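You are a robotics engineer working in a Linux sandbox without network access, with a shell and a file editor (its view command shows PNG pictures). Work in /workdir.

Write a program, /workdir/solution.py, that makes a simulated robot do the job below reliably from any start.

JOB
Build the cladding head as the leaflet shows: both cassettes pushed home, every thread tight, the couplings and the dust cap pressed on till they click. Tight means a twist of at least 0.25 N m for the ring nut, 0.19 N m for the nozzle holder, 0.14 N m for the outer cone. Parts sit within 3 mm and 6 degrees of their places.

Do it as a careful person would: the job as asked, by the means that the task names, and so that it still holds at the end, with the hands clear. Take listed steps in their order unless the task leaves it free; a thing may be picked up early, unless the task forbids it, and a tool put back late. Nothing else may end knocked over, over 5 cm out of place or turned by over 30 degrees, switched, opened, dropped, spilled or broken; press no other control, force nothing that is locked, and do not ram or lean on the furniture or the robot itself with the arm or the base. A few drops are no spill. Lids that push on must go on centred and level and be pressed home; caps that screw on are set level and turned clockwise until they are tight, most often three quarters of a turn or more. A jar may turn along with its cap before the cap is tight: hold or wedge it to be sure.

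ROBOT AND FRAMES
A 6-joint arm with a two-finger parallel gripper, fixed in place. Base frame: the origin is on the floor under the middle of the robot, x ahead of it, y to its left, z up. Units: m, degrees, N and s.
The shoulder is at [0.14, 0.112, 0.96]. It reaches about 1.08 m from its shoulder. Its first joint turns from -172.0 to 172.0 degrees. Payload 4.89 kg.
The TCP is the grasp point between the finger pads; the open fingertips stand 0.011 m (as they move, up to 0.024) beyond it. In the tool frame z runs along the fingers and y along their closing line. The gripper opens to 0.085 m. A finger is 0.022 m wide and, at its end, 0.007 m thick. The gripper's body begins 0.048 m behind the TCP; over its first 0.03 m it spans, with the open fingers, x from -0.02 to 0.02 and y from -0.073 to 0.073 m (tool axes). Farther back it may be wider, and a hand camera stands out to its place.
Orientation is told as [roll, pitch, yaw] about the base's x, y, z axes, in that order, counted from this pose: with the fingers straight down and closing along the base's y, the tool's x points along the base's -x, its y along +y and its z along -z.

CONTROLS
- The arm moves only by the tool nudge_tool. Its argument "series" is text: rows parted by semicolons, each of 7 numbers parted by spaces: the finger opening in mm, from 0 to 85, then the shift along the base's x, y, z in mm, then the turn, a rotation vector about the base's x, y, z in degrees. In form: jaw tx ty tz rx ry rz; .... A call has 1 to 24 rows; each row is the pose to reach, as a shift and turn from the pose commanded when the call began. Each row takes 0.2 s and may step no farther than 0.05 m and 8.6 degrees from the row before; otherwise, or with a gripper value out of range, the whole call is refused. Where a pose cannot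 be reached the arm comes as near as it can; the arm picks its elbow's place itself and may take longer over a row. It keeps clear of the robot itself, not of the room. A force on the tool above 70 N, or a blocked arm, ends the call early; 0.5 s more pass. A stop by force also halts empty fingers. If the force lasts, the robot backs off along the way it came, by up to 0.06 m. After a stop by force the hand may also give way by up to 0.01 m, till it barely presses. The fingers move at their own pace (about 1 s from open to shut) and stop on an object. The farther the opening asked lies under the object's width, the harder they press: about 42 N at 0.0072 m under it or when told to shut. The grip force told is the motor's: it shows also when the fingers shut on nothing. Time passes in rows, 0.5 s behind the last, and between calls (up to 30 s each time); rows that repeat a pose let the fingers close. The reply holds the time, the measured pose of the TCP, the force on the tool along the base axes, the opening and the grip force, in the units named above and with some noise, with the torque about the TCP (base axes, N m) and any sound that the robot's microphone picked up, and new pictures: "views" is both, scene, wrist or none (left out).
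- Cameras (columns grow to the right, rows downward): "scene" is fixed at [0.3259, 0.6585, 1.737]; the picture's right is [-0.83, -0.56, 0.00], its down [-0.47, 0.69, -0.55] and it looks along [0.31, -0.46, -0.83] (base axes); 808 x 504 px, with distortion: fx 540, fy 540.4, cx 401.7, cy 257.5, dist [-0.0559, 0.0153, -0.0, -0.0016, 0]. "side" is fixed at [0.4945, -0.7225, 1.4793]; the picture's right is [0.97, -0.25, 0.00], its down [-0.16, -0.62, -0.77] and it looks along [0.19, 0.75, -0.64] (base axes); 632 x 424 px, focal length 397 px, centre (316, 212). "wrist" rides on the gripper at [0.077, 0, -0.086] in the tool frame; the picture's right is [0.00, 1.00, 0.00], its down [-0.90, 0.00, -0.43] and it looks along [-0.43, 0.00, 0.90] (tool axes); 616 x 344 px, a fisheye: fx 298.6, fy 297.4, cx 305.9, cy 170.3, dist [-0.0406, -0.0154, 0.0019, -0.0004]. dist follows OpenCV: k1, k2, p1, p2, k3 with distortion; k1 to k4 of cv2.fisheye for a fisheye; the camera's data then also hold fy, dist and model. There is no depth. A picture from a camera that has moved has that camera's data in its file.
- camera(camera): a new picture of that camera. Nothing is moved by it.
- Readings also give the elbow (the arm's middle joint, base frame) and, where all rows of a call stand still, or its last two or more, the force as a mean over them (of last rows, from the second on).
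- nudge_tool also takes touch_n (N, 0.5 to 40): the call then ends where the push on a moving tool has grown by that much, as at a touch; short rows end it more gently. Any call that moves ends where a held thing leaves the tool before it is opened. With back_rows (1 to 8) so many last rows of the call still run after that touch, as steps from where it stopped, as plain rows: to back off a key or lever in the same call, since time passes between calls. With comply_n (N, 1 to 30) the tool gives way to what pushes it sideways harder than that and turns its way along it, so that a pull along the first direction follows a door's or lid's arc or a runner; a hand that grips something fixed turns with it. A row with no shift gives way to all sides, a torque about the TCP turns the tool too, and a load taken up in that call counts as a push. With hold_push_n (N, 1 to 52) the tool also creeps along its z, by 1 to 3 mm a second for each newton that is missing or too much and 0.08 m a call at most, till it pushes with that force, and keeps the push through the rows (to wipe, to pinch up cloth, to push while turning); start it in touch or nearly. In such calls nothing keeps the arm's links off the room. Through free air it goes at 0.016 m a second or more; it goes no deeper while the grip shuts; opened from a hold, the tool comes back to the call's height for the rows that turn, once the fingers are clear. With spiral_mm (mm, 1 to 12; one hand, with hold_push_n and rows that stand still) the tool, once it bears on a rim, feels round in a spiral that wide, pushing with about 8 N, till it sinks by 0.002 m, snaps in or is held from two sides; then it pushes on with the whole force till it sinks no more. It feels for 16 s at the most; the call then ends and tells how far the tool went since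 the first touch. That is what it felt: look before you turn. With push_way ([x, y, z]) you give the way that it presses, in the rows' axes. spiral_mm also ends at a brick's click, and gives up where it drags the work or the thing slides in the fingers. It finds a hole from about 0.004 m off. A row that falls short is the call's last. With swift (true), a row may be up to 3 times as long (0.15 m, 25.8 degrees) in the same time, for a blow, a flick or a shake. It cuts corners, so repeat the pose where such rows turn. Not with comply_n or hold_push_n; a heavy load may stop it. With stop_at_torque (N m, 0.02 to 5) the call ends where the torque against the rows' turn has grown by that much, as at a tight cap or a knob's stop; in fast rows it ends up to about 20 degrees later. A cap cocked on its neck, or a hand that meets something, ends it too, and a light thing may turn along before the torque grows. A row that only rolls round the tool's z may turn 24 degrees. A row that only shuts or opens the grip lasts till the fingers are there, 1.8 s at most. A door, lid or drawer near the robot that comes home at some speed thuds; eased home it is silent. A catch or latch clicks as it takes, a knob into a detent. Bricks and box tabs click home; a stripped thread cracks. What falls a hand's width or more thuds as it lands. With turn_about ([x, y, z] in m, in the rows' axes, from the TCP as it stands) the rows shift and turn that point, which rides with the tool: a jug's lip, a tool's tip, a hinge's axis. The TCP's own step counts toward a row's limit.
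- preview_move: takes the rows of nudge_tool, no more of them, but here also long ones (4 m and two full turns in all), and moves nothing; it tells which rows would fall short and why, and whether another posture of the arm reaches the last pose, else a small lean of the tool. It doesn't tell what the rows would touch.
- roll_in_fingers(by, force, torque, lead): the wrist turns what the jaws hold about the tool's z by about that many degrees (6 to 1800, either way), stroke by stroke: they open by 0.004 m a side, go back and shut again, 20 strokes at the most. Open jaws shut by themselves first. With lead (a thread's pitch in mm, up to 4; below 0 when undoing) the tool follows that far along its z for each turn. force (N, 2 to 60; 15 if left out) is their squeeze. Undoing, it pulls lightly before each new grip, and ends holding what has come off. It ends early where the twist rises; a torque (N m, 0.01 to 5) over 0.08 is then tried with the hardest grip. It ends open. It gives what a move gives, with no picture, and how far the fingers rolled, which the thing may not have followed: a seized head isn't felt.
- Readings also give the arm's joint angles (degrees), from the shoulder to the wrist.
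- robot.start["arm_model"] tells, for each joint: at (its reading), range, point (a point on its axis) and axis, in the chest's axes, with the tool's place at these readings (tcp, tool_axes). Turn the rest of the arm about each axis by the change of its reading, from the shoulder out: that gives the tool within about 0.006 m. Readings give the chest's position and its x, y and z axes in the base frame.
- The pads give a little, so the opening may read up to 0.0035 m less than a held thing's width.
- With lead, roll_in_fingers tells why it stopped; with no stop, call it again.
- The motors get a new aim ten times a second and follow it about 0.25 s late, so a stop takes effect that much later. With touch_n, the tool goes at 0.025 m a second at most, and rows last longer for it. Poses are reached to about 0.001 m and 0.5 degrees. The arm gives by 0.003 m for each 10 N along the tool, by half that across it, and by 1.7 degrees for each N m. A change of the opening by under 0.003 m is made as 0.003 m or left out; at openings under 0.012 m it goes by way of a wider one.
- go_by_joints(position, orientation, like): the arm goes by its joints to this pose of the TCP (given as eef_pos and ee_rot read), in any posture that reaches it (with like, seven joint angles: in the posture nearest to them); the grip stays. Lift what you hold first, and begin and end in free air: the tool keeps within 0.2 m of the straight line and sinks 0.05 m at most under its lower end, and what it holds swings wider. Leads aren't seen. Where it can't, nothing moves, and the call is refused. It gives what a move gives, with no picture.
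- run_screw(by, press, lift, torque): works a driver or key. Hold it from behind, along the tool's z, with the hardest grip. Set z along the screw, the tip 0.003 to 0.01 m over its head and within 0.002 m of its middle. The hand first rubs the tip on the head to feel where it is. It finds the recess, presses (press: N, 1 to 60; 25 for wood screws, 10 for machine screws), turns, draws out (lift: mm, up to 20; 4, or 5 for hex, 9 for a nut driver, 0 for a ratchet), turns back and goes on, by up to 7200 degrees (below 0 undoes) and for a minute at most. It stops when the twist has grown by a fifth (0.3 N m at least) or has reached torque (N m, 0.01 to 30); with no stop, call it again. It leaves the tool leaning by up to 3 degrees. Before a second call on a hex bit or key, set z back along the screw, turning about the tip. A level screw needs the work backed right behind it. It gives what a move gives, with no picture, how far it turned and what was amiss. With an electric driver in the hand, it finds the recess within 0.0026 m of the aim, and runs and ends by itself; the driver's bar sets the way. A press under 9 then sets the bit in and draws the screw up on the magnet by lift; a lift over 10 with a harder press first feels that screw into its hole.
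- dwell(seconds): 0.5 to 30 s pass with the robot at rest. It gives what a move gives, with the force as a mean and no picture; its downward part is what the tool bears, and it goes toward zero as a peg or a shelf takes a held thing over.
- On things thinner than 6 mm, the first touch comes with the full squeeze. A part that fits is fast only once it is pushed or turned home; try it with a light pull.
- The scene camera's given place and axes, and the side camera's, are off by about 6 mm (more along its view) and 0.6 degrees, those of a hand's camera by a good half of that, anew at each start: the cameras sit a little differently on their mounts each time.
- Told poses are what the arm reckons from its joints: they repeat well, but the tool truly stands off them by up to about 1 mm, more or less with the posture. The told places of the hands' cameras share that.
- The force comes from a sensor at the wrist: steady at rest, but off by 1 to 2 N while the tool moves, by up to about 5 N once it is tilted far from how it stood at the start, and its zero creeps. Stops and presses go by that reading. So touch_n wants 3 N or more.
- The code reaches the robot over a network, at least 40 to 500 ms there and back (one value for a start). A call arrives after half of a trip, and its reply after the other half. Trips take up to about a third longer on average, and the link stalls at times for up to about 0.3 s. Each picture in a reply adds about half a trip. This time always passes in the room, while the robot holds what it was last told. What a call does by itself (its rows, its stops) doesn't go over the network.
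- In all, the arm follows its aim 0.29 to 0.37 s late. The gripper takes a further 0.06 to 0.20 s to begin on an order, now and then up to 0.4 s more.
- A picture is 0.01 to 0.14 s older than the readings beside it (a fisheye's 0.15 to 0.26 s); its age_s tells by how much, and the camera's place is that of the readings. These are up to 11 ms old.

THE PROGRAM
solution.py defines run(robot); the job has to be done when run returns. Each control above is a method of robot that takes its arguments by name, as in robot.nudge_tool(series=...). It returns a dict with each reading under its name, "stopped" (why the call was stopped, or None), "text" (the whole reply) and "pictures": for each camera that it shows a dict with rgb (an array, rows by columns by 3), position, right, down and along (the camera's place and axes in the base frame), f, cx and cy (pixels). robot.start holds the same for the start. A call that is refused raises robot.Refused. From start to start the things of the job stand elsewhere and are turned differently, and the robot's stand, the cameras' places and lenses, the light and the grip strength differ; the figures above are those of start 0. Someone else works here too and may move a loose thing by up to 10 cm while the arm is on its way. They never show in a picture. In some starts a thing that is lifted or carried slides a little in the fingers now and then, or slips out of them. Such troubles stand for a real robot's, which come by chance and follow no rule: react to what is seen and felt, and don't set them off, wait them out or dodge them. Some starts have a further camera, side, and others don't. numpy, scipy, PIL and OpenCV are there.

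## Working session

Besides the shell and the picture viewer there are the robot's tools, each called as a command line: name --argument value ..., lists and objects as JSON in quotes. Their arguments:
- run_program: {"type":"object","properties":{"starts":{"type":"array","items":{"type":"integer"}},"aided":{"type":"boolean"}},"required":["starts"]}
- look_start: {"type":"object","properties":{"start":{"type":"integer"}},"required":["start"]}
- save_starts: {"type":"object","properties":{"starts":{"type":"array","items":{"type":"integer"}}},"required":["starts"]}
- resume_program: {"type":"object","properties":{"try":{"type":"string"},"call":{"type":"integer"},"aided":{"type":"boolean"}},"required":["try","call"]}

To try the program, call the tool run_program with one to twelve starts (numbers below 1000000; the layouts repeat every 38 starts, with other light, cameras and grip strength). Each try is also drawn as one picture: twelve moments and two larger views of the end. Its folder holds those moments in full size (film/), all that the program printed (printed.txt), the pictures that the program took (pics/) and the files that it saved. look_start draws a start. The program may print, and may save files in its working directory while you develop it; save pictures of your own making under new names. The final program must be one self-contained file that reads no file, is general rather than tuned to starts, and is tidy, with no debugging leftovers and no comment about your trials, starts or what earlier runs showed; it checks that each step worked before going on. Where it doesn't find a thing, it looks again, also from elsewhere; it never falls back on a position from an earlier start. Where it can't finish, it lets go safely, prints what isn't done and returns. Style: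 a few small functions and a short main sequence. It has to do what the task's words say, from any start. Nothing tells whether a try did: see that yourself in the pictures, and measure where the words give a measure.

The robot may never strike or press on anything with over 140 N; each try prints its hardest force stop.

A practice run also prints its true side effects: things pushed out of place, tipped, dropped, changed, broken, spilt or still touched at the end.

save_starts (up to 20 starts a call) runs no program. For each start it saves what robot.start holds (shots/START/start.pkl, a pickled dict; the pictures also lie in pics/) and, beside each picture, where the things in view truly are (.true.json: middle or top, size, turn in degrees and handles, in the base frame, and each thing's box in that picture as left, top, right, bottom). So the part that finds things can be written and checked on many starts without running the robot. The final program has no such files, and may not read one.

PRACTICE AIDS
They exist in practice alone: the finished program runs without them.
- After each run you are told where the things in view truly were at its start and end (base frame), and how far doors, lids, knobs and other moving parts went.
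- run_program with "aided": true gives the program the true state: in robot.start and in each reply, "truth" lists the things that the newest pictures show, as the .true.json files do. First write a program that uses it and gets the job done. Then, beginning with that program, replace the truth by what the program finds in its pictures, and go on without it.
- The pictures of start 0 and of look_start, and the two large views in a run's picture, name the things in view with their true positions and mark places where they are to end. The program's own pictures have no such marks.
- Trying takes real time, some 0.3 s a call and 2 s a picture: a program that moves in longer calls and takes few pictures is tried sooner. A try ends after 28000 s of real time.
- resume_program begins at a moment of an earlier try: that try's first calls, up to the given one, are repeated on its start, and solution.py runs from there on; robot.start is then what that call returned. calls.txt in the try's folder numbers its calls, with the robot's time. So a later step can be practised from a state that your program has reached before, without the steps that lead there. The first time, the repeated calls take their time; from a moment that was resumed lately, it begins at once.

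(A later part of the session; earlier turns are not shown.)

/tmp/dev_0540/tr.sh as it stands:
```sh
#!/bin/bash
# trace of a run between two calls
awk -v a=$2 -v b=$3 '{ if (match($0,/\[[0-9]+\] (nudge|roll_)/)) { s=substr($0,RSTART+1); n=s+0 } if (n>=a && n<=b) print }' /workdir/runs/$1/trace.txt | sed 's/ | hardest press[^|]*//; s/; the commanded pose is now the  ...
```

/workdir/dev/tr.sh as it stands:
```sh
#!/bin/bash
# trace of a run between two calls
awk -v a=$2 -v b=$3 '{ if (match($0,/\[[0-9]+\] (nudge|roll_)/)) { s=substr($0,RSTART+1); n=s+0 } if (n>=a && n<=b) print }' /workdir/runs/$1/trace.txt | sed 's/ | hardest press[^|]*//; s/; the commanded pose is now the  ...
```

run_program --starts '[38,40,41,42,43,44]'

```text
start 38: the program ran to its end; ended at 1534 s after 401 calls; force stops 0; side effects: none; picture: runs/033_start38/film.png
truly, at the start (base frame, m): lens cassette middle [0.7, 0.108, 0.747], turned 117.0 degrees; window cassette middle [0.652, -0.073, 0.747], turned 95.0 degrees; insulator ring middle [0.611, 0.493, 0.745], turned 137.0 degrees; cooling jacket middle [0.884, 0.306, 0.751], turned 43.0 degrees; spacer ring middle [0.65, 0.216, 0.745], turned -90.0 degrees; jet carrier middle [0.822, 0.566, 0.755], turned 86.0 degrees; gas diffuser middle [0.795, 0.409, 0.745], turned -98.0 degrees; inner cone middle [0.844, 0.032, 0.758], turned 54.0 degrees; powder jet middle [0.927, 0.046, 0.764], turned -91.0 degrees; powder jet middle [0.937, -0.225, 0.764], turned -65.0 degrees; powder jet middle [0.707, 0.008, 0.764], turned 55.0 degrees; powder jet middle [0.638, -0.178, 0.764], turned -5.0 degrees; blue coupling middle [0.63, -0.019, 0.748], turned 6.0 degrees; red coupling middle [0.672, -0.369, 0.748],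 turned -24.0 degrees; green coupling middle [0.588, -0.155, 0.748], turned -94.0 degrees; ring nut middle [0.908, 0.173, 0.747], turned -82.0 degrees
truly, at the end (base frame, m): lens cassette middle [0.802, 0.15, 0.765], turned -90.0 degrees; window cassette middle [0.801, 0.15, 0.789], turned -90.0 degrees; insulator ring middle [0.825, 0.151, 0.811], turned 63.0 degrees; cooling jacket middle [0.825, 0.151, 0.827], turned -139.0 degrees; spacer ring middle [0.825, 0.15, 0.843], turned -105.0 degrees; jet carrier middle [0.825, 0.151, 0.863], turned 90.0 degrees; gas diffuser middle [0.825, 0.151, 0.877], turned -113.0 degrees; powder jet middle [0.86, 0.185, 0.883], turned 14.0 degrees; powder jet middle [0.79, 0.185, 0.883], turned -81.0 degrees; powder jet middle [0.86, 0.116, 0.883], turned 26.0 degrees; powder jet middle [0.79, 0.116, 0.883], turned 71.0 degrees; blue coupling middle [0.805, 0.212, 0.813], turned 91.0 degrees; red coupling middle [0.845, 0.212, 0.813], turned 6.0 degrees; green coupling middle [0.825, 0.088, 0.813], turned -63.0 degrees; ring nut middle [0.825, 0.15, 0.889], turned -75.0 degrees; nozzle holder middle [0.825, 0.15, 0.912], turned 146.0 degrees
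  trouble at 71: the red coupling was missed
The cladding head is built.
calls 401 clock 1534 real 815 cpu 89

start 40: the program ran to its end; ended at 1623 s after 417 calls; force stops 0; side effects: none; picture: runs/033_start40/film.png
truly, at the start (base frame, m): lens cassette middle [0.827, -0.304, 0.747], turned 153.0 degrees; window cassette middle [0.45, -0.342, 0.747], turned -80.0 degrees; insulator ring middle [0.485, -0.183, 0.745], turned -132.0 degrees; cooling jacket middle [0.646, -0.109, 0.751], turned -37.0 degrees; spacer ring middle [0.876, 0.043, 0.745], turned -66.0 degrees; jet carrier middle [0.939, -0.167, 0.755], turned 149.0 degrees; gas diffuser middle [0.699, -0.429, 0.745], turned -63.0 degrees; inner cone middle [0.513, -0.481, 0.758], turned 167.0 degrees; powder jet middle [0.611, -0.203, 0.764], turned -178.0 degrees; powder jet middle [0.65, -0.483, 0.764], turned 60.0 degrees; powder jet middle [0.402, -0.721, 0.764], turned 123.0 degrees; powder jet middle [0.565, -0.66, 0.764], turned -18.0 degrees; blue coupling middle [0.537, -0.701, 0.748], turned 34.0 degrees; red coupling middle [0.239, -0.448, 0.748], turned -30.0 degrees; green coupling middle [0.6, -0.462, 0.748], turned 38.0 degrees; ring nut middle [0.797, -0.086, 0.747], turned -61.0 degrees
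truly, at the end (base frame, m): lens cassette middle [0.638, -0.285, 0.765], turned -135.0 degrees; window cassette middle [0.638, -0.284, 0.789], turned -135.0 degrees; insulator ring middle [0.654, -0.3, 0.811], turned -132.0 degrees; cooling jacket middle [0.654, -0.3, 0.827], turned -53.0 degrees; spacer ring middle [0.654, -0.301, 0.843], turned -111.0 degrees; jet carrier middle [0.654, -0.301, 0.863], turned -45.0 degrees; gas diffuser middle [0.654, -0.301, 0.877], turned -78.0 degrees; inner cone middle [0.654, -0.3, 0.936], turned -96.0 degrees; powder jet middle [0.703, -0.3, 0.883], turned 106.0 degrees; powder jet middle [0.654, -0.35, 0.883], turned 15.0 degrees; powder jet middle [0.654, -0.251, 0.883], turned 108.0 degrees; powder jet middle [0.606, -0.301, 0.883], turned 43.0 degrees; blue coupling middle [0.684, -0.242, 0.813], turned 46.0 degrees; red coupling middle [0.712, -0.271, 0.813], turned 125.0 degrees; green coupling middle [0.611, -0.345, 0.813], turned -69.0 degrees; ring nut middle [0.654, -0.301, 0.889], turned -114.0 degrees
  trouble at 222: the jet carrier doesn't go on
The cladding head is built.
calls 417 clock 1622 real 848 cpu 73

start 41: the program ran to its end; ended at 1563 s after 435 calls; force stops 0; side effects: none; picture: runs/033_start41/film.png
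truly, at the start (base frame, m): lens cassette middle [0.648, -0.197, 0.747], turned 4.0 degrees; window cassette middle [0.485, -0.483, 0.747], turned 55.0 degrees; insulator ring middle [0.355, -0.336, 0.745], turned -127.0 degrees; cooling jacket middle [0.41, -0.244, 0.751], turned 37.0 degrees; spacer ring middle [0.524, -0.364, 0.745], turned 115.0 degrees; jet carrier middle [0.684, -0.396, 0.755], turned -87.0 degrees; gas diffuser middle [0.533, -0.214, 0.745], turned -50.0 degrees; inner cone middle [0.253, -0.816, 0.758], turned -146.0 degrees; powder jet middle [0.397, -0.715, 0.764], turned 114.0 degrees; powder jet middle [0.222, -0.886, 0.764], turned 59.0 degrees; powder jet middle [0.29, -0.533, 0.764], turned 68.0 degrees; powder jet middle [0.118, -0.654, 0.764], turned 140.0 degrees; blue coupling middle [0.25, -0.572, 0.748], turned 143.0 degrees; red coupling middle [-0.004, -0.694, 0.748], turned -149.0 degrees; green coupling middle [0.267, -0.864, 0.748], turned -112.0 degrees; ring nut middle [0.189, -0.47, 0.747], turned -159.0 degrees
truly, at the end (base frame, m): lens cassette middle [0.355, -0.566, 0.765], turned -135.0 degrees; window cassette middle [0.353, -0.566, 0.789], turned -134.0 degrees; insulator ring middle [0.371, -0.583, 0.811], turned -142.0 degrees; cooling jacket middle [0.371, -0.583, 0.827], turned 23.0 degrees; spacer ring middle [0.371, -0.583, 0.843], turned 85.0 degrees; jet carrier middle [0.371, -0.584, 0.863], turned -45.0 degrees; gas diffuser middle [0.372, -0.584, 0.877], turned -79.0 degrees; powder jet middle [0.371, -0.534, 0.883], turned 54.0 degrees; powder jet middle [0.322, -0.584, 0.883], turned 148.0 degrees; powder jet middle [0.42, -0.584, 0.883], turned 158.0 degrees; powder jet middle [0.371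, -0.633, 0.883], turned 141.0 degrees; blue coupling middle [0.401, -0.525, 0.813], turned 159.0 degrees; red coupling middle [0.429, -0.554, 0.813], turned -4.0 degrees; green coupling middle [0.327, -0.628, 0.813], turned -120.0 degrees; ring nut middle [0.371, -0.583, 0.889], turned -171.0 degrees; nozzle holder middle [0.371, -0.583, 0.912], turned 62.0 degrees
  trouble at 33: the lens cassette slipped out
  trouble at 257: the nozzle holder slipped out
The cladding head is built.
calls 435 clock 1563 real 842 cpu 99

start 42: the program ran to its end; ended at 1584 s after 391 calls; force stops 0; side effects: none; picture: runs/033_start42/film.png
truly, at the start (base frame, m): lens cassette middle [0.673, 0.305, 0.747], turned 158.0 degrees; window cassette middle [0.877, 0.118, 0.747], turned -4.0 degrees; insulator ring middle [0.659, 0.524, 0.745], turned 3.0 degrees; cooling jacket middle [0.875, 0.297, 0.751], turned 48.0 degrees; spacer ring middle [0.646, 0.626, 0.745], turned 172.0 degrees; jet carrier middle [0.625, 0.748, 0.755], turned -24.0 degrees; gas diffuser middle [0.857, 0.441, 0.745], turned -16.0 degrees; inner cone middle [0.64, 0.046, 0.772], turned -24.0 degrees; powder jet middle [0.605, -0.048, 0.764], turned -22.0 degrees; powder jet middle [0.994, 0.061, 0.764], turned -104.0 degrees; powder jet middle [0.693, 0.185, 0.764], turned 81.0 degrees; powder jet middle [0.619, -0.141, 0.764], turned 27.0 degrees; blue coupling middle [0.906, 0.202, 0.748], turned 63.0 degrees; red coupling middle [0.823, 0.116, 0.748], turned -97.0 degrees; green coupling middle [0.661, -0.006, 0.748], turned -161.0 degrees; ring nut middle [0.7, 0.133, 0.747], turned 114.0 degrees
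truly, at the end (base frame, m): lens cassette middle [0.751, 0.3, 0.765], turned -90.0 degrees; window cassette middle [0.752, 0.3, 0.789], turned -90.0 degrees; insulator ring middle [0.775, 0.3, 0.811], turned -10.0 degrees; cooling jacket middle [0.775, 0.3, 0.827], turned 63.0 degrees; spacer ring middle [0.775, 0.3, 0.843], turned 142.0 degrees; jet carrier middle [0.775, 0.3, 0.863], turned 0.0 degrees; gas diffuser middle [0.775, 0.3, 0.877], turned -31.0 degrees; inner cone middle [0.775, 0.3, 0.936], turned 0.0 degrees; powder jet middle [0.74, 0.335, 0.883], turned -55.0 degrees; powder jet middle [0.81, 0.265, 0.883], turned 31.0 degrees; powder jet middle [0.741, 0.265, 0.883], turned -79.0 degrees; powder jet middle [0.81, 0.335, 0.883], turned 103.0 degrees; blue coupling middle [0.755, 0.362, 0.813], turned 94.0 degrees; red coupling middle [0.795, 0.362, 0.813], turned 111.0 degrees; green coupling middle [0.775, 0.238, 0.813], turned -61.0 degrees; ring nut middle [0.775, 0.3, 0.889], turned 136.0 degrees
  trouble at 154: the insulator ring slipped out
  trouble at 288: the outer cone slipped out
  trouble at 316: the powder jet did not come along
The cladding head is built.
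calls 391 clock 1584 real 828 cpu 83

start 43: the program ran to its end; ended at 1733 s after 485 calls; force stops 0; side effects: none; picture: runs/033_start43/film.png
truly, at the start (base frame, m): lens cassette middle [0.768, 0.435, 0.747], turned 66.0 degrees; window cassette middle [0.937, 0.222, 0.747], turned -162.0 degrees; insulator ring middle [0.722, 0.347, 0.745], turned 89.0 degrees; cooling jacket middle [0.692, 0.256, 0.751], turned 140.0 degrees; spacer ring middle [0.707, 0.7, 0.745], turned 171.0 degrees; jet carrier middle [0.869, 0.598, 0.755], turned -160.0 degrees; gas diffuser middle [0.729, 0.597, 0.745], turned -130.0 degrees; inner cone middle [0.694, 0.008, 0.758], turned 54.0 degrees; powder jet middle [0.964, 0.117, 0.764], turned -67.0 degrees; powder jet middle [0.827, 0.067, 0.764], turned -120.0 degrees; powder jet middle [0.922, -0.018, 0.764], turned 171.0 degrees; powder jet middle [0.727, -0.037, 0.764], turned 158.0 degrees; blue coupling middle [0.708, 0.056, 0.748], turned -159.0 degrees; red coupling middle [0.775, 0.08, 0.748], turned -31.0 degrees; green coupling middle [0.94, -0.19, 0.748], turned 58.0 degrees; ring nut middle [0.887, 0.11, 0.747], turned -163.0 degrees
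truly, at the end (base frame, m): lens cassette middle [0.802, 0.25, 0.765], turned -90.0 degrees; window cassette middle [0.802, 0.25, 0.789], turned -90.0 degrees; insulator ring middle [0.825, 0.25, 0.811], turned -62.0 degrees; cooling jacket middle [0.825, 0.25, 0.827], turned 80.0 degrees; spacer ring middle [0.825, 0.25, 0.843], turned 122.0 degrees; jet carrier middle [0.825, 0.25, 0.863], turned -180.0 degrees; gas diffuser middle [0.825, 0.25, 0.877], turned -39.0 degrees; inner cone middle [0.825, 0.25, 0.936], turned 84.0 degrees; powder jet middle [0.86, 0.285, 0.883], turned 101.0 degrees; powder jet middle [0.86, 0.216, 0.883], turned -165.0 degrees; powder jet middle [0.79, 0.285, 0.883], turned 142.0 degrees; powder jet middle [0.791, 0.216, 0.883], turned 80.0 degrees; blue coupling middle [0.805, 0.312, 0.812], turned 71.0 degrees; red coupling middle [0.845, 0.312, 0.813], turned 102.0 degrees; green coupling middle [0.825, 0.188, 0.813], turned 155.0 degrees; ring nut middle [0.825, 0.25, 0.889], turned -155.0 degrees
  trouble at 127: the blue coupling was missed
  trouble at 175: the green coupling slipped out
  trouble at 186: the green coupling did not come along
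  trouble at 265: the spacer ring slipped out
  trouble at 364: the powder jet slipped out
  trouble at 461: the dust cap slipped out
The cladding head is built.
calls 485 clock 1733 real 886 cpu 86

start 44: the program ran to its end; ended at 1754 s after 437 calls; force stops 0; side effects: none; picture: runs/033_start44/film.png
truly, at the start (base frame, m): lens cassette middle [0.819, 0.44, 0.747], turned 58.0 degrees; window cassette middle [0.603, 0.396, 0.747], turned -51.0 degrees; insulator ring middle [0.625, 0.23, 0.745], turned 23.0 degrees; cooling jacket middle [0.891, 0.254, 0.751], turned -120.0 degrees; spacer ring middle [0.559, 0.712, 0.745], turned -6.0 degrees; jet carrier middle [0.695, 0.619, 0.755], turned -3.0 degrees; gas diffuser middle [0.875, 0.351, 0.745], turned -106.0 degrees; inner cone middle [0.675, -0.004, 0.758], turned 13.0 degrees; powder jet middle [0.539, -0.115, 0.764], turned -11.0 degrees; powder jet middle [0.921, 0.116, 0.764], turned 7.0 degrees; powder jet middle [0.998, -0.098, 0.764], turned -63.0 degrees; powder jet middle [0.578, 0.027, 0.764], turned -165.0 degrees; blue coupling middle [0.722, 0.148, 0.748], turned 88.0 degrees; red coupling middle [0.71, 0.239, 0.75], turned 143.0 degrees; green coupling middle [0.555, 0.156, 0.748], turned -71.0 degrees; ring nut middle [0.592, 0.576, 0.747], turned -108.0 degrees
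truly, at the end (base frame, m): lens cassette middle [0.752, 0.3, 0.765], turned -90.0 degrees; window cassette middle [0.752, 0.3, 0.789], turned -90.0 degrees; insulator ring middle [0.775, 0.3, 0.811], turned -21.0 degrees; cooling jacket middle [0.775, 0.3, 0.827], turned -90.0 degrees; spacer ring middle [0.775, 0.3, 0.843], turned -36.0 degrees; jet carrier middle [0.775, 0.3, 0.863], turned 0.0 degrees; gas diffuser middle [0.775, 0.3, 0.877], turned -61.0 degrees; inner cone middle [0.775, 0.3, 0.936], turned 45.0 degrees; powder jet middle [0.74, 0.335, 0.883], turned -17.0 degrees; powder jet middle [0.81, 0.335, 0.883], turned 113.0 degrees; powder jet middle [0.74, 0.266, 0.883], turned -15.0 degrees; powder jet middle [0.81, 0.265, 0.883], turned 167.0 degrees; blue coupling middle [0.755, 0.362, 0.813], turned 111.0 degrees; red coupling middle [0.795, 0.362, 0.813], turned 121.0 degrees; green coupling middle [0.775, 0.238, 0.813], turned -50.0 degrees; ring nut middle [0.775, 0.3, 0.889], turned -160.0 degrees
  trouble at 62: the window cassette did not come along
  trouble at 387: the powder jet doesn't go on
The cladding head is built.
calls 437 clock 1754 real 967 cpu 87
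```

```bash
cd /workdir; for r in runs/033_*; do echo $r $(grep -c "leant on" $r/trace.txt) $(grep -o "heard:[^;]*" $r/trace.txt | cut -c1-40 | sort | uniq -c | tr '\n' ' '); done; ls runs/033_start40; dev/tr.sh runs/033_start40 196 232 170
```

```text
runs/033_start38 0 4 heard: snap
runs/033_start40 0 4 heard: snap
runs/033_start41 0 4 heard: snap 1 heard: thud | stopped in row 7: the held
runs/033_start42 0 3 heard: snap 1 heard: snap | stopped in row 4: it sank
runs/033_start43 0 4 heard: snap 1 heard: thud | stopped in row 20: the hel 1 heard: thud | stopped in row 6: the held
runs/033_start44 0 4 heard: snap
calls.txt
events.pkl
film
film.png
pics
printed.txt
snaps
solution.py
state0.pkl
state1.pkl
state10.pkl
state11.pkl
state12.pkl
state13.pkl
state14.pkl
state15.pkl
state16.pkl
state17.pkl
state18.pkl
state2.pkl
state3.pkl
state4.pkl
state5.pkl
state6.pkl
state7.pkl
state8.pkl
state9.pkl
trace.txt
viewsawk: fatal: cannot open file `/workdir/runs/runs/033_start40/trace.txt' for reading: No such file or directory
```

View /workdir/runs/033_start43/film.png

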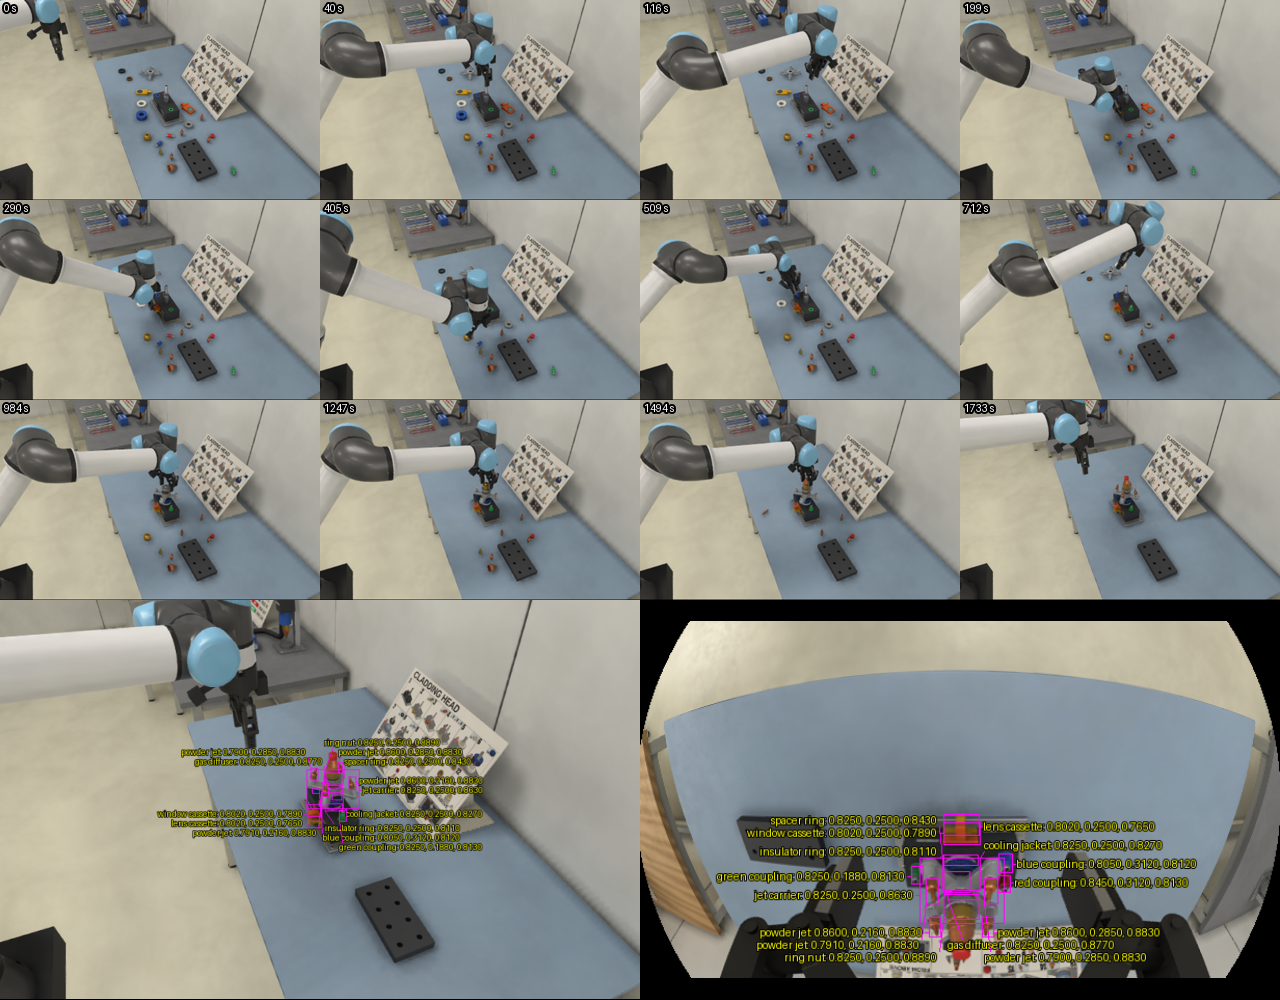

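```bash
cd /workdir; cat dev/tr.sh; dev/tr.sh 033_start40 192 240 175
```

```text
#!/bin/bash
# trace of a run between two calls
awk -v a=$2 -v b=$3 '{ if (match($0,/\[[0-9]+\] (nudge|roll_)/)) { s=substr($0,RSTART+1); n=s+0 } if (n>=a && n<=b) print }' /workdir/runs/$1/trace.txt | sed 's/ | hardest press[^|]*//; s/; the commanded pose is now the measured one//; s/^ *//; s/nudge //' | cut -c1-${4:-190}
![192] touch_n=4 p [ 651.1 -297.3  890.2] gap 43.9/0.00 g 30 F [-0.3 -0.5 -1.5] stopped in row 3: touch
left 7.3 [-0.58 -0.47  7.26  0.06  1.19  3.27]
![193] hold_push_n=9 spiral_mm=3.5 p [ 649.6 -297.4  889.5] gap 43.9/0.00 g 31 F [14.8 -1.8  4.3] the tool went since the first touch: [-0.0013, 0.0, -0.0004]
[194]  p [ 650.  -297.4  889.4] gap 43.9/0.00 g 31 F [ 1.  -0.3  2.8] 
[195]  p [ 650.1 -297.5  889.5] gap 43.9/0.00 g 31 F [ 0.4 -1.3 -1.8] 
left 6.6 [-0.44  0.23  6.62 -0.25  1.88  2.55]
[196]  p [ 650.2 -297.4  959. ] gap 43.9/0.00 g 31 F [-0.2 -0.3 -2.4] 
[197]  p [ 650.6 -297.6  959.6] gap 43.9/0.00 g 31 F [-0.3 -0.4 -2.1] 
in hand [-0.47  0.21  2.73 -0.63 -0.23  1.92] match 0.41 CHANGED [-0.13  0.21  2.3   0.    0.   -0.  ]
[198]  p [ 650.6 -297.5  950.2] gap 43.9/0.00 g 31 F [-0.6 -0.5 -1.4] 
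left 64.9 [ 0.38 -0.17 64.87 -0.1   0.09  2.05]
![199] touch_n=4 p [ 651.  -297.8  889.8] gap 43.9/0.00 g 31 F [-0.3 -0.5 -1.4] stopped in row 22: touch
left 4.5 [-0.1  -0.24  4.47 -0.1   0.09  2.05]
![200] touch_n=4 p [ 651.  -297.7  889.8] gap 43.9/0.00 g 31 F [-0.2 -0.8 -1.3] stopped in row 3: touch
left 4.5 [-0.03 -0.31  4.47 -0.1   0.09  2.05]
![201] hold_push_n=9 spiral_mm=3.5 p [ 650.3 -297.9  889.7] gap 43.9/0.00 g 31 F [ 0.4 -0.7 -1.2] the tool went since the first touch: [-0.0007, 0.0, 0.0] | stopped in row 4: 
left 4.4 [ 0.08  0.1   4.4  -0.31  0.48  3.14]
![202] touch_n=4 p [ 650.4 -297.9  889.7] gap 43.9/0.00 g 30 F [-0.1 -0.8 -1.6] stopped in row 3: touch
left 4.4 [ 0.    0.04  4.4  -0.31  0.48  3.04]
![203] hold_push_n=9 spiral_mm=3.5 p [ 651.1 -297.5  889.5] gap 43.9/0.00 g 31 F [-1.  -1.4 -1.4] the tool went since the first touch: [0.0006, 0.0002, 0.0] | stopped in row 4
left 4.2 [-0.21 -0.69  4.2  -0.12  0.49  4.05]
![204] touch_n=4 p [ 651.  -297.5  889.5] gap 43.9/0.00 g 31 F [-0.4 -0.8 -1.4] stopped in row 3: touch
left 4.2 [-0.13 -0.68  4.2  -0.22  0.48  4.05]
![205] hold_push_n=9 spiral_mm=3.5 p [ 650.  -297.8  889.3] gap 43.9/0.00 g 31 F [ 0.8  0.5 -1.4] the tool went since the first touch: [-0.0009, -0.0002, 0.0] | stopped in row
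left 4.0 [ 0.11  0.1   4.03 -0.43  0.87  3.83]
![206] touch_n=4 p [ 650.  -297.8  889.3] gap 43.9/0.00 g 31 F [ 0.2 -0.3 -1.6] stopped in row 3: touch
left 4.0 [ 0.1   0.17  4.03 -0.33  0.88  3.84]
![207] hold_push_n=9 spiral_mm=3.5 p [ 651.2 -297.6  889.5] gap 43.9/0.00 g 31 F [-0.2 -1.1 -1.7] the tool went since the first touch: [0.001, 0.0001, 0.0001] | stopped in row
left 4.2 [-0.41 -0.69  4.2  -0.12  0.59  4.05]
[208]  p [ 651.4 -297.4  961.4] gap 43.9/0.00 g 31 F [-0.5 -0.2 -1.8] 
[209]  p [ 651.4 -297.5  961.7] gap 43.9/0.00 g 31 F [-0.8 -0.6 -1.8] 
in hand [-0.42  0.12  1.5  -0.8   0.03  2.18] match 0.44 
[210]  p [ 650.4 -297.6  950. ] gap 43.9/0.00 g 30 F [-0.3 -0.3 -1.4] 
left 64.7 [ 0.31  0.53 64.68  0.2   0.29 -1.92]
![211] touch_n=4 p [ 651.3 -297.6  909.5] gap 43.9/0.00 g 31 F [ 0.   0.1 -0.8] stopped in row 16: touch
left 24.2 [-0.32 -0.11 24.18  0.2   0.29 -1.92]
![212] touch_n=4 p [ 651.5 -297.6  909.3] gap 43.9/0.00 g 31 F [ 0.3 -0.3 -0.8] stopped in row 3: touch
left 24.0 [-0.46 -0.25 23.98  0.2   0.29 -1.92]
![213] hold_push_n=9 spiral_mm=3.5 p [ 651.6 -295.6  909.2] gap 43.9/0.00 g 31 F [-0.9 -1.7 -1.4] the tool went since the first touch: [0.0002, 0.0016, 0.0] | stopped in row 4
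left 23.9 [ 0.62 -1.02 23.92  1.5   0.69 -0.01]
![214] touch_n=4 p [ 651.6 -296.1  908.8] gap 43.9/0.00 g 31 F [-0.1 -1.2 -1.2] stopped in row 3: touch
left 23.5 [ 0.27 -0.73 23.52  1.4   0.69 -0.02]
![215] hold_push_n=9 spiral_mm=3.5 p [ 651.  -297.8  889.3] gap 43.9/0.00 g 31 F [-0.3 -0.4 -0.7] the tool went since the first touch: [-0.0006, -0.0013, -0.0195] | stopped in
left 4.0 [-0.56 -0.32  4.02 -0.12  0.79  2.75]
![216] touch_n=4 p [ 651.  -297.9  889.3] gap 43.9/0.00 g 30 F [-0.2 -0.4 -1.1] stopped in row 3: touch
left 4.0 [-0.63 -0.25  4.02 -0.12  0.79  2.75]
![217] hold_push_n=9 spiral_mm=3.5 p [ 650.1 -297.7  889.4] gap 43.5/0.00 g 30 F [ 1.  -0.8 -0.7] the tool went since the first touch: [-0.0009, 0.0001, 0.0] | stopped in row 
left 4.2 [-0.16  0.02  4.16 -0.34  1.28  3.74]
![218] touch_n=4 p [ 650.1 -297.7  889.4] gap 43.5/0.00 g 30 F [ 0.  -0.8 -1.7] stopped in row 3: touch
left 4.2 [-0.16  0.03  4.16 -0.34  1.28  3.64]
![219] hold_push_n=9 spiral_mm=3.5 p [ 650.8 -297.5  889.2] gap 43.5/0.00 g 30 F [-0.7 -1.2 -1.1] the tool went since the first touch: [0.0007, 0.0002, 0.0001] | stopped in ro
left 4.0 [-0.45 -0.49  3.95 -0.05  1.19  4.66]
[220]  p [ 651.  -296.9  961.6] gap 43.5/0.00 g 31 F [-0.1 -0.1 -1.8] 
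[221]  p [ 651.4 -298.   961.8] gap 43.5/0.00 g 31 F [-0.4 -0.5 -2.1] 
in hand [-0.66  0.2   1.88 -0.86  0.44  2.53] match 0.49 
[222]  p [ 650.4 -297.7  949.4] gap 43.5/0.00 g 30 F [-0.2 -0.9 -1.1] 
TROUBLE Trouble("the jet carrier doesn't go on")
[223]  p [ 650.5 -297.7  962.4] gap 43.5/0.00 g 31 F [-0.3 -0.5 -1.6] 
[224]  p [773.9  91.8 828.1] gap 43.5/0.00 g 30 F [-0.3 -0.1 -1.3] 
in hand [-0.7   0.24  3.66 -1.16  0.06  3.2 ] match 0.61 CHANGED [-0.18  0.23  3.   -0.   -0.    0.  ]
[225]  p [773.6  90.6 799.3] gap 43.5/0.00 g 30 F [ 0.1 -0.4 -1.2] 
![226] touch_n=3.5 p [774.6  91.1 781.4] gap 43.5/0.00 g 30 F [-0.1 -0.5 -1.1] stopped in row 15: touch
[227]  p [774.1  91.  781.1] gap 51.3/51.2 g 0 F [-0.1 -0.9  1. ] 
[228]  p [774.1  91.1 831.5] gap 51.3/51.2 g 0 F [-0.3 -1.   0.9] 
confirm jet carrier [ 0.32 -0.36 -0.  ] [-0.    0.   -4.29] match 0.78 like 0.78
PLAN 0.1s jet carrier seat 1.22 1.22 0u 0d w 44 open 58 from (779 92 754.9 t0 h-177)
[229]  p [778.8  92.1 823.9] gap 58.1/58.2 g 0 F [-0.4 -0.9  1.3] 
confirm jet carrier [-0.24  0.01 -0.  ] [-0.    0.   -0.07] match 0.78 like 0.77
[230]  p [778.2  91.3 795. ] gap 58.1/58.2 g 0 F [-0.2 -0.9  1.5] 
[231] touch_n=6 p [778.2  91.2 774.5] gap 58.1/58.2 g 0 F [-0.2 -0.6  1.2] 
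[232]  p [778.2  91.3 774.6] gap 43.9/0.00 g 32 F [-0.3 -0.8  0.8] 
[233]  p [779.2  91.9 782. ] gap 43.9/0.00 g 31 F [-0.5 -1.3 -1.7] 
[234]  p [779.   91.7 824.2] gap 43.9/0.00 g 32 F [-0.3 -0.4 -1.6] 
[235]  p [ 653.9 -300.2  958.7] gap 43.9/0.00 g 32 F [-0.4 -0.3 -1.6] 
[236]  p [ 654.  -300.3  958.8] gap 43.9/0.00 g 32 F [-0.4 -0.4 -1.4] 
in hand [-0.22  0.    0.41 -0.13 -0.21 -0.  ] match 0.76 
[237]  p [ 654.3 -300.2  947. ] gap 43.9/0.00 g 32 F [-0.5 -0.7 -1.7] 
left 65.0 [-0.01  0.65 64.96  0.28  0.01  0.11]
![238] touch_n=4 p [ 654.2 -300.7  901.8] gap 43.9/0.00 g 32 F [-0.6 -0.7 -2.2] stopped in row 17: touch
left 19.8 [ 0.27  0.22 19.76  0.28  0.01  0.11]
![239] touch_n=4 p [ 654.  -300.6  882.7] gap 43.9/0.00 g 32 F [-0.6 -1.  -1.2] stopped in row 8: touch
left 0.7 [0.01 0.11 0.66 0.21 0.08 0.11]
[240]  p [ 654.  -300.7  882.7] gap 51.7/51.2 g 0 F [-0.4 -0.5  1.1] 
```

```bash
cd /workdir; dev/tr.sh 033_start44 358 400 175
```

```text
![358] hold_push_n=9 spiral_mm=3.5 p [748.6 328.6 903. ] gap 14.0/0.00 g 36 F [-1.5 -1.3  1.2] the tool went since the first touch: [0.0012, 0.0008, -0.0001] | stopped in row 
left 3.4 [-0.29  1.09  3.35 -0.34  0.91  0.89]
![359] touch_n=4 p [748.6 328.6 903.1] gap 14.0/0.00 g 35 F [-0.7 -0.7  0.1] stopped in row 2: touch
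left 3.4 [-0.31  1.09  3.45 -0.34  0.91  0.89]
![360] hold_push_n=9 spiral_mm=3.5 p [747.4 327.7 903.1] gap 14.0/0.00 g 36 F [0.5 0.7 0.1] the tool went since the first touch: [-0.001, -0.001, 0.0] | stopped in row 4: it s
left 3.4 [-0.54  0.32  3.4   0.77  0.93  2.07]
[361]  p [755.7 318.7 946.3] gap 14.0/0.00 g 36 F [-0.1  0.1 -0.9] 
[362]  p [755.6 319.1 945.9] gap 14.0/0.00 g 36 F [ 0.   0.1 -1. ] 
in hand [ 0.84  0.21  0.4  -0.19  1.09  0.03] match 0.48 
[363]  p [749.7 325.1 918.7] gap 14.0/0.00 g 36 F [-0.1 -0.6 -0.1] 
left 19.3 [-0.77 -0.25 19.31  0.    0.31 -0.37]
![364] touch_n=4 p [747.4 328.3 903.3] gap 14.0/0.00 g 36 F [ 0.6 -0.3  0.6] stopped in row 9: touch
left 3.4 [-0.54  0.36  3.43 -0.02  0.31 -0.27]
![365] touch_n=4 p [747.4 328.3 903.3] gap 14.0/0.00 g 36 F [ 0.6 -0.2  0.8] stopped in row 3: touch
left 3.4 [-0.54  0.38  3.43  0.    0.31 -0.37]
![366] hold_push_n=9 spiral_mm=3.5 p [747.  327.3 903.3] gap 14.0/0.00 g 36 F [0.6 0.8 0.7] the tool went since the first touch: [-0.0003, -0.0008, 0.0] | stopped in row 4: it
left 3.5 [-0.07  0.22  3.54  1.25  0.21  0.75]
![367] touch_n=4 p [747.1 327.4 903.3] gap 14.0/0.00 g 36 F [0.1 0.5 0.6] stopped in row 3: touch
left 3.5 [0.01 0.29 3.53 1.15 0.11 0.74]
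![368] hold_push_n=9 spiral_mm=3.5 p [746.6 329.3 903.6] gap 14.0/0.00 g 36 F [-0.6 -0.8  0.8] the tool went since the first touch: [-0.0006, 0.0019, 0.0005] | stopped in row 
left 3.3 [-1.27  1.21  3.33  1.05 -0.49  0.73]
![369] touch_n=4 p [746.5 329.2 903.6] gap 14.0/0.00 g 36 F [-0.1 -0.4 -0.2] stopped in row 3: touch
left 3.3 [-1.2   1.07  3.32  1.05 -0.59  0.73]
![370] hold_push_n=9 spiral_mm=3.5 p [748.5 327.3 902.6] gap 13.7/0.00 g 36 F [ 0.  -0.5  0.7] the tool went since the first touch: [0.0019, -0.0018, -0.001] | stopped in row 
left 3.1 [ 1.42  0.96  3.1   0.87 -0.18  1.4 ]
![371] touch_n=4 p [748.4 327.4 902.6] gap 13.7/0.00 g 36 F [ 0.4 -0.5  0.2] stopped in row 3: touch
left 3.1 [ 1.36  0.96  3.06  0.87 -0.28  1.4 ]
![372] hold_push_n=9 spiral_mm=3.5 p [746.4 327.4 902.3] gap 13.7/0.00 g 36 F [1.2 0.3 0.9] the tool went since the first touch: [-0.0016, 0.0, -0.0002] | stopped in row 4: it
left 2.4 [-0.12  0.35  2.44  2.07 -0.05  2.31]
[373]  p [754.7 319.  946.2] gap 13.7/0.00 g 36 F [-0.5 -0.4 -0.8] 
[374]  p [755.9 319.3 946.3] gap 13.7/0.00 g 36 F [-0.6 -0.4 -0.6] 
in hand [ 0.38  0.24  0.03 -0.04  2.43  0.01] match 0.51 
[375]  p [750.  325.3 918.2] gap 13.7/0.00 g 36 F [-0.5 -0.5 -0.1] 
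left 18.8 [-0.42 -0.08 18.83 -0.2   0.11  0.  ]
![376] touch_n=4 p [747.2 328.5 902.2] gap 13.7/0.00 g 36 F [ 0.6 -0.8  0.6] stopped in row 10: touch
left 2.3 [-0.24  0.35  2.26 -0.   -0.09  0.03]
![377] touch_n=4 p [747.2 328.5 902.2] gap 13.7/0.00 g 36 F [ 0.2 -0.6  0.6] stopped in row 3: touch
left 2.3 [-0.24  0.28  2.26 -0.1  -0.09  0.02]
![378] hold_push_n=9 spiral_mm=3.5 p [748.3 328.8 902.1] gap 13.7/0.00 g 36 F [-1.6 -1.   0.9] the tool went since the first touch: [0.0014, 0.0004, -0.0001] | stopped in row 
left 2.3 [-0.03  0.86  2.35 -0.65  0.41  0.13]
![379] touch_n=4 p [748.3 328.8 902.1] gap 13.7/0.00 g 36 F [-0.3 -0.7  0. ] stopped in row 3: touch
![380] hold_push_n=9 spiral_mm=3.5 p [747.4 327.7 902.1] gap 13.7/0.00 g 36 F [0.2 0.5 0.4] the tool went since the first touch: [-0.0011, -0.0011, 0.0] | stopped in row 4: it
left 2.4 [0.09 0.24 2.39 0.57 0.42 1.34]
![381] touch_n=4 p [747.4 327.8 902.1] gap 13.7/0.00 g 36 F [-0.2 -0.1  0.3] stopped in row 3: touch
left 2.4 [0.03 0.24 2.37 0.47 0.41 1.32]
![382] hold_push_n=9 spiral_mm=3.5 p [748.3 328.6 902.1] gap 13.7/0.00 g 36 F [-1.3 -1.   1.3] the tool went since the first touch: [0.0011, 0.0009, -0.0001] | stopped in row 
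left 2.4 [-0.11  0.88  2.41 -0.27  0.71  1.4 ]
![383] touch_n=4 p [748.3 328.6 902.1] gap 13.7/0.00 g 36 F [-0.4 -0.7  0. ] stopped in row 3: touch
![384] hold_push_n=9 spiral_mm=3.5 p [747.3 327.7 902. ] gap 13.7/0.00 g 36 F [0.8 0.5 0.3] the tool went since the first touch: [-0.001, -0.0009, 0.0001] | stopped in row 4: 
left 2.3 [-0.19  0.26  2.3   0.84  0.74  2.59]
[385]  p [755.8 319.4 946.3] gap 13.7/0.00 g 36 F [-0.3 -0.5 -0.8] 
[386]  p [755.8 319.6 946.1] gap 13.7/0.00 g 36 F [-0.4 -0.2 -0.8] 
in hand [ 0.26  0.26  0.06 -0.1   1.77  0.02] match 0.53 
[387]  p [750.4 324.7 918.2] gap 13.7/0.00 g 36 F [-0.2 -0.3  0.1] 
TROUBLE Trouble("the powder jet doesn't go on")
[388]  p [754.9 319.5 946.3] gap 13.7/0.00 g 36 F [ 0.  -0.5 -0.8] 
[389]  p [588.1 417.7 832.6] gap 13.7/0.00 g 36 F [-0.1  0.4 -0.3] 
in hand [ 0.08  0.22  0.47 -0.02  1.72  0.  ] match 0.51 
[390]  p [588.9 418.  799.9] gap 13.7/0.00 g 36 F [-0.2  0.1 -0.1] 
![391] touch_n=3.5 p [589.2 418.4 784.4] gap 13.7/0.00 g 35 F [-0.5  0.   0.3] stopped in row 13: touch
[392]  p [589.2 418.5 784.4] gap 21.5/21.2 g 0 F [-0.6 -0.1  0.1] 
[393]  p [588.6 418.1 834.5] gap 21.5/21.2 g 0 F [-0.3 -0.2 -1.1] 
confirm powder jet [ 0.14  0.37 -0.  ] [-0. -0.  0.] match 0.72 like 0.78
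PLAN 0.5s powder jet seat 1.03 1.03 10d 5u w 14 open 28 from (586 416 763.7 t0 h39)
[394]  p [590.7 418.2 832.3] gap 28.5/28.2 g 0 F [-0.8  0.2 -0.3] 
confirm powder jet [ 0.08 -0.03 -0.  ] [-0. -0.  0.] match 0.75 like 0.78
[395]  p [589.7 417.7 802.7] gap 28.5/28.2 g 0 F [-0.2  0.2  0.1] 
[396] touch_n=6 p [591.  417.7 782.6] gap 28.5/28.2 g 0 F [-0.3  0.  -0.3] 
[397]  p [590.9 417.8 782.5] gap 14.0/0.00 g 36 F [-0.6  0.3 -0.2] 
[398]  p [590.7 417.5 790.6] gap 14.0/0.00 g 36 F [-0.6  0.3 -1.2] 
[399]  p [590.3 418.2 832.4] gap 14.0/0.00 g 35 F [-0.3  0.2 -1.1] 
[400]  p [ 758.   319.4 1014.8] gap 14.0/0.00 g 36 F [ 0.  -0.8 -0.5] 
```

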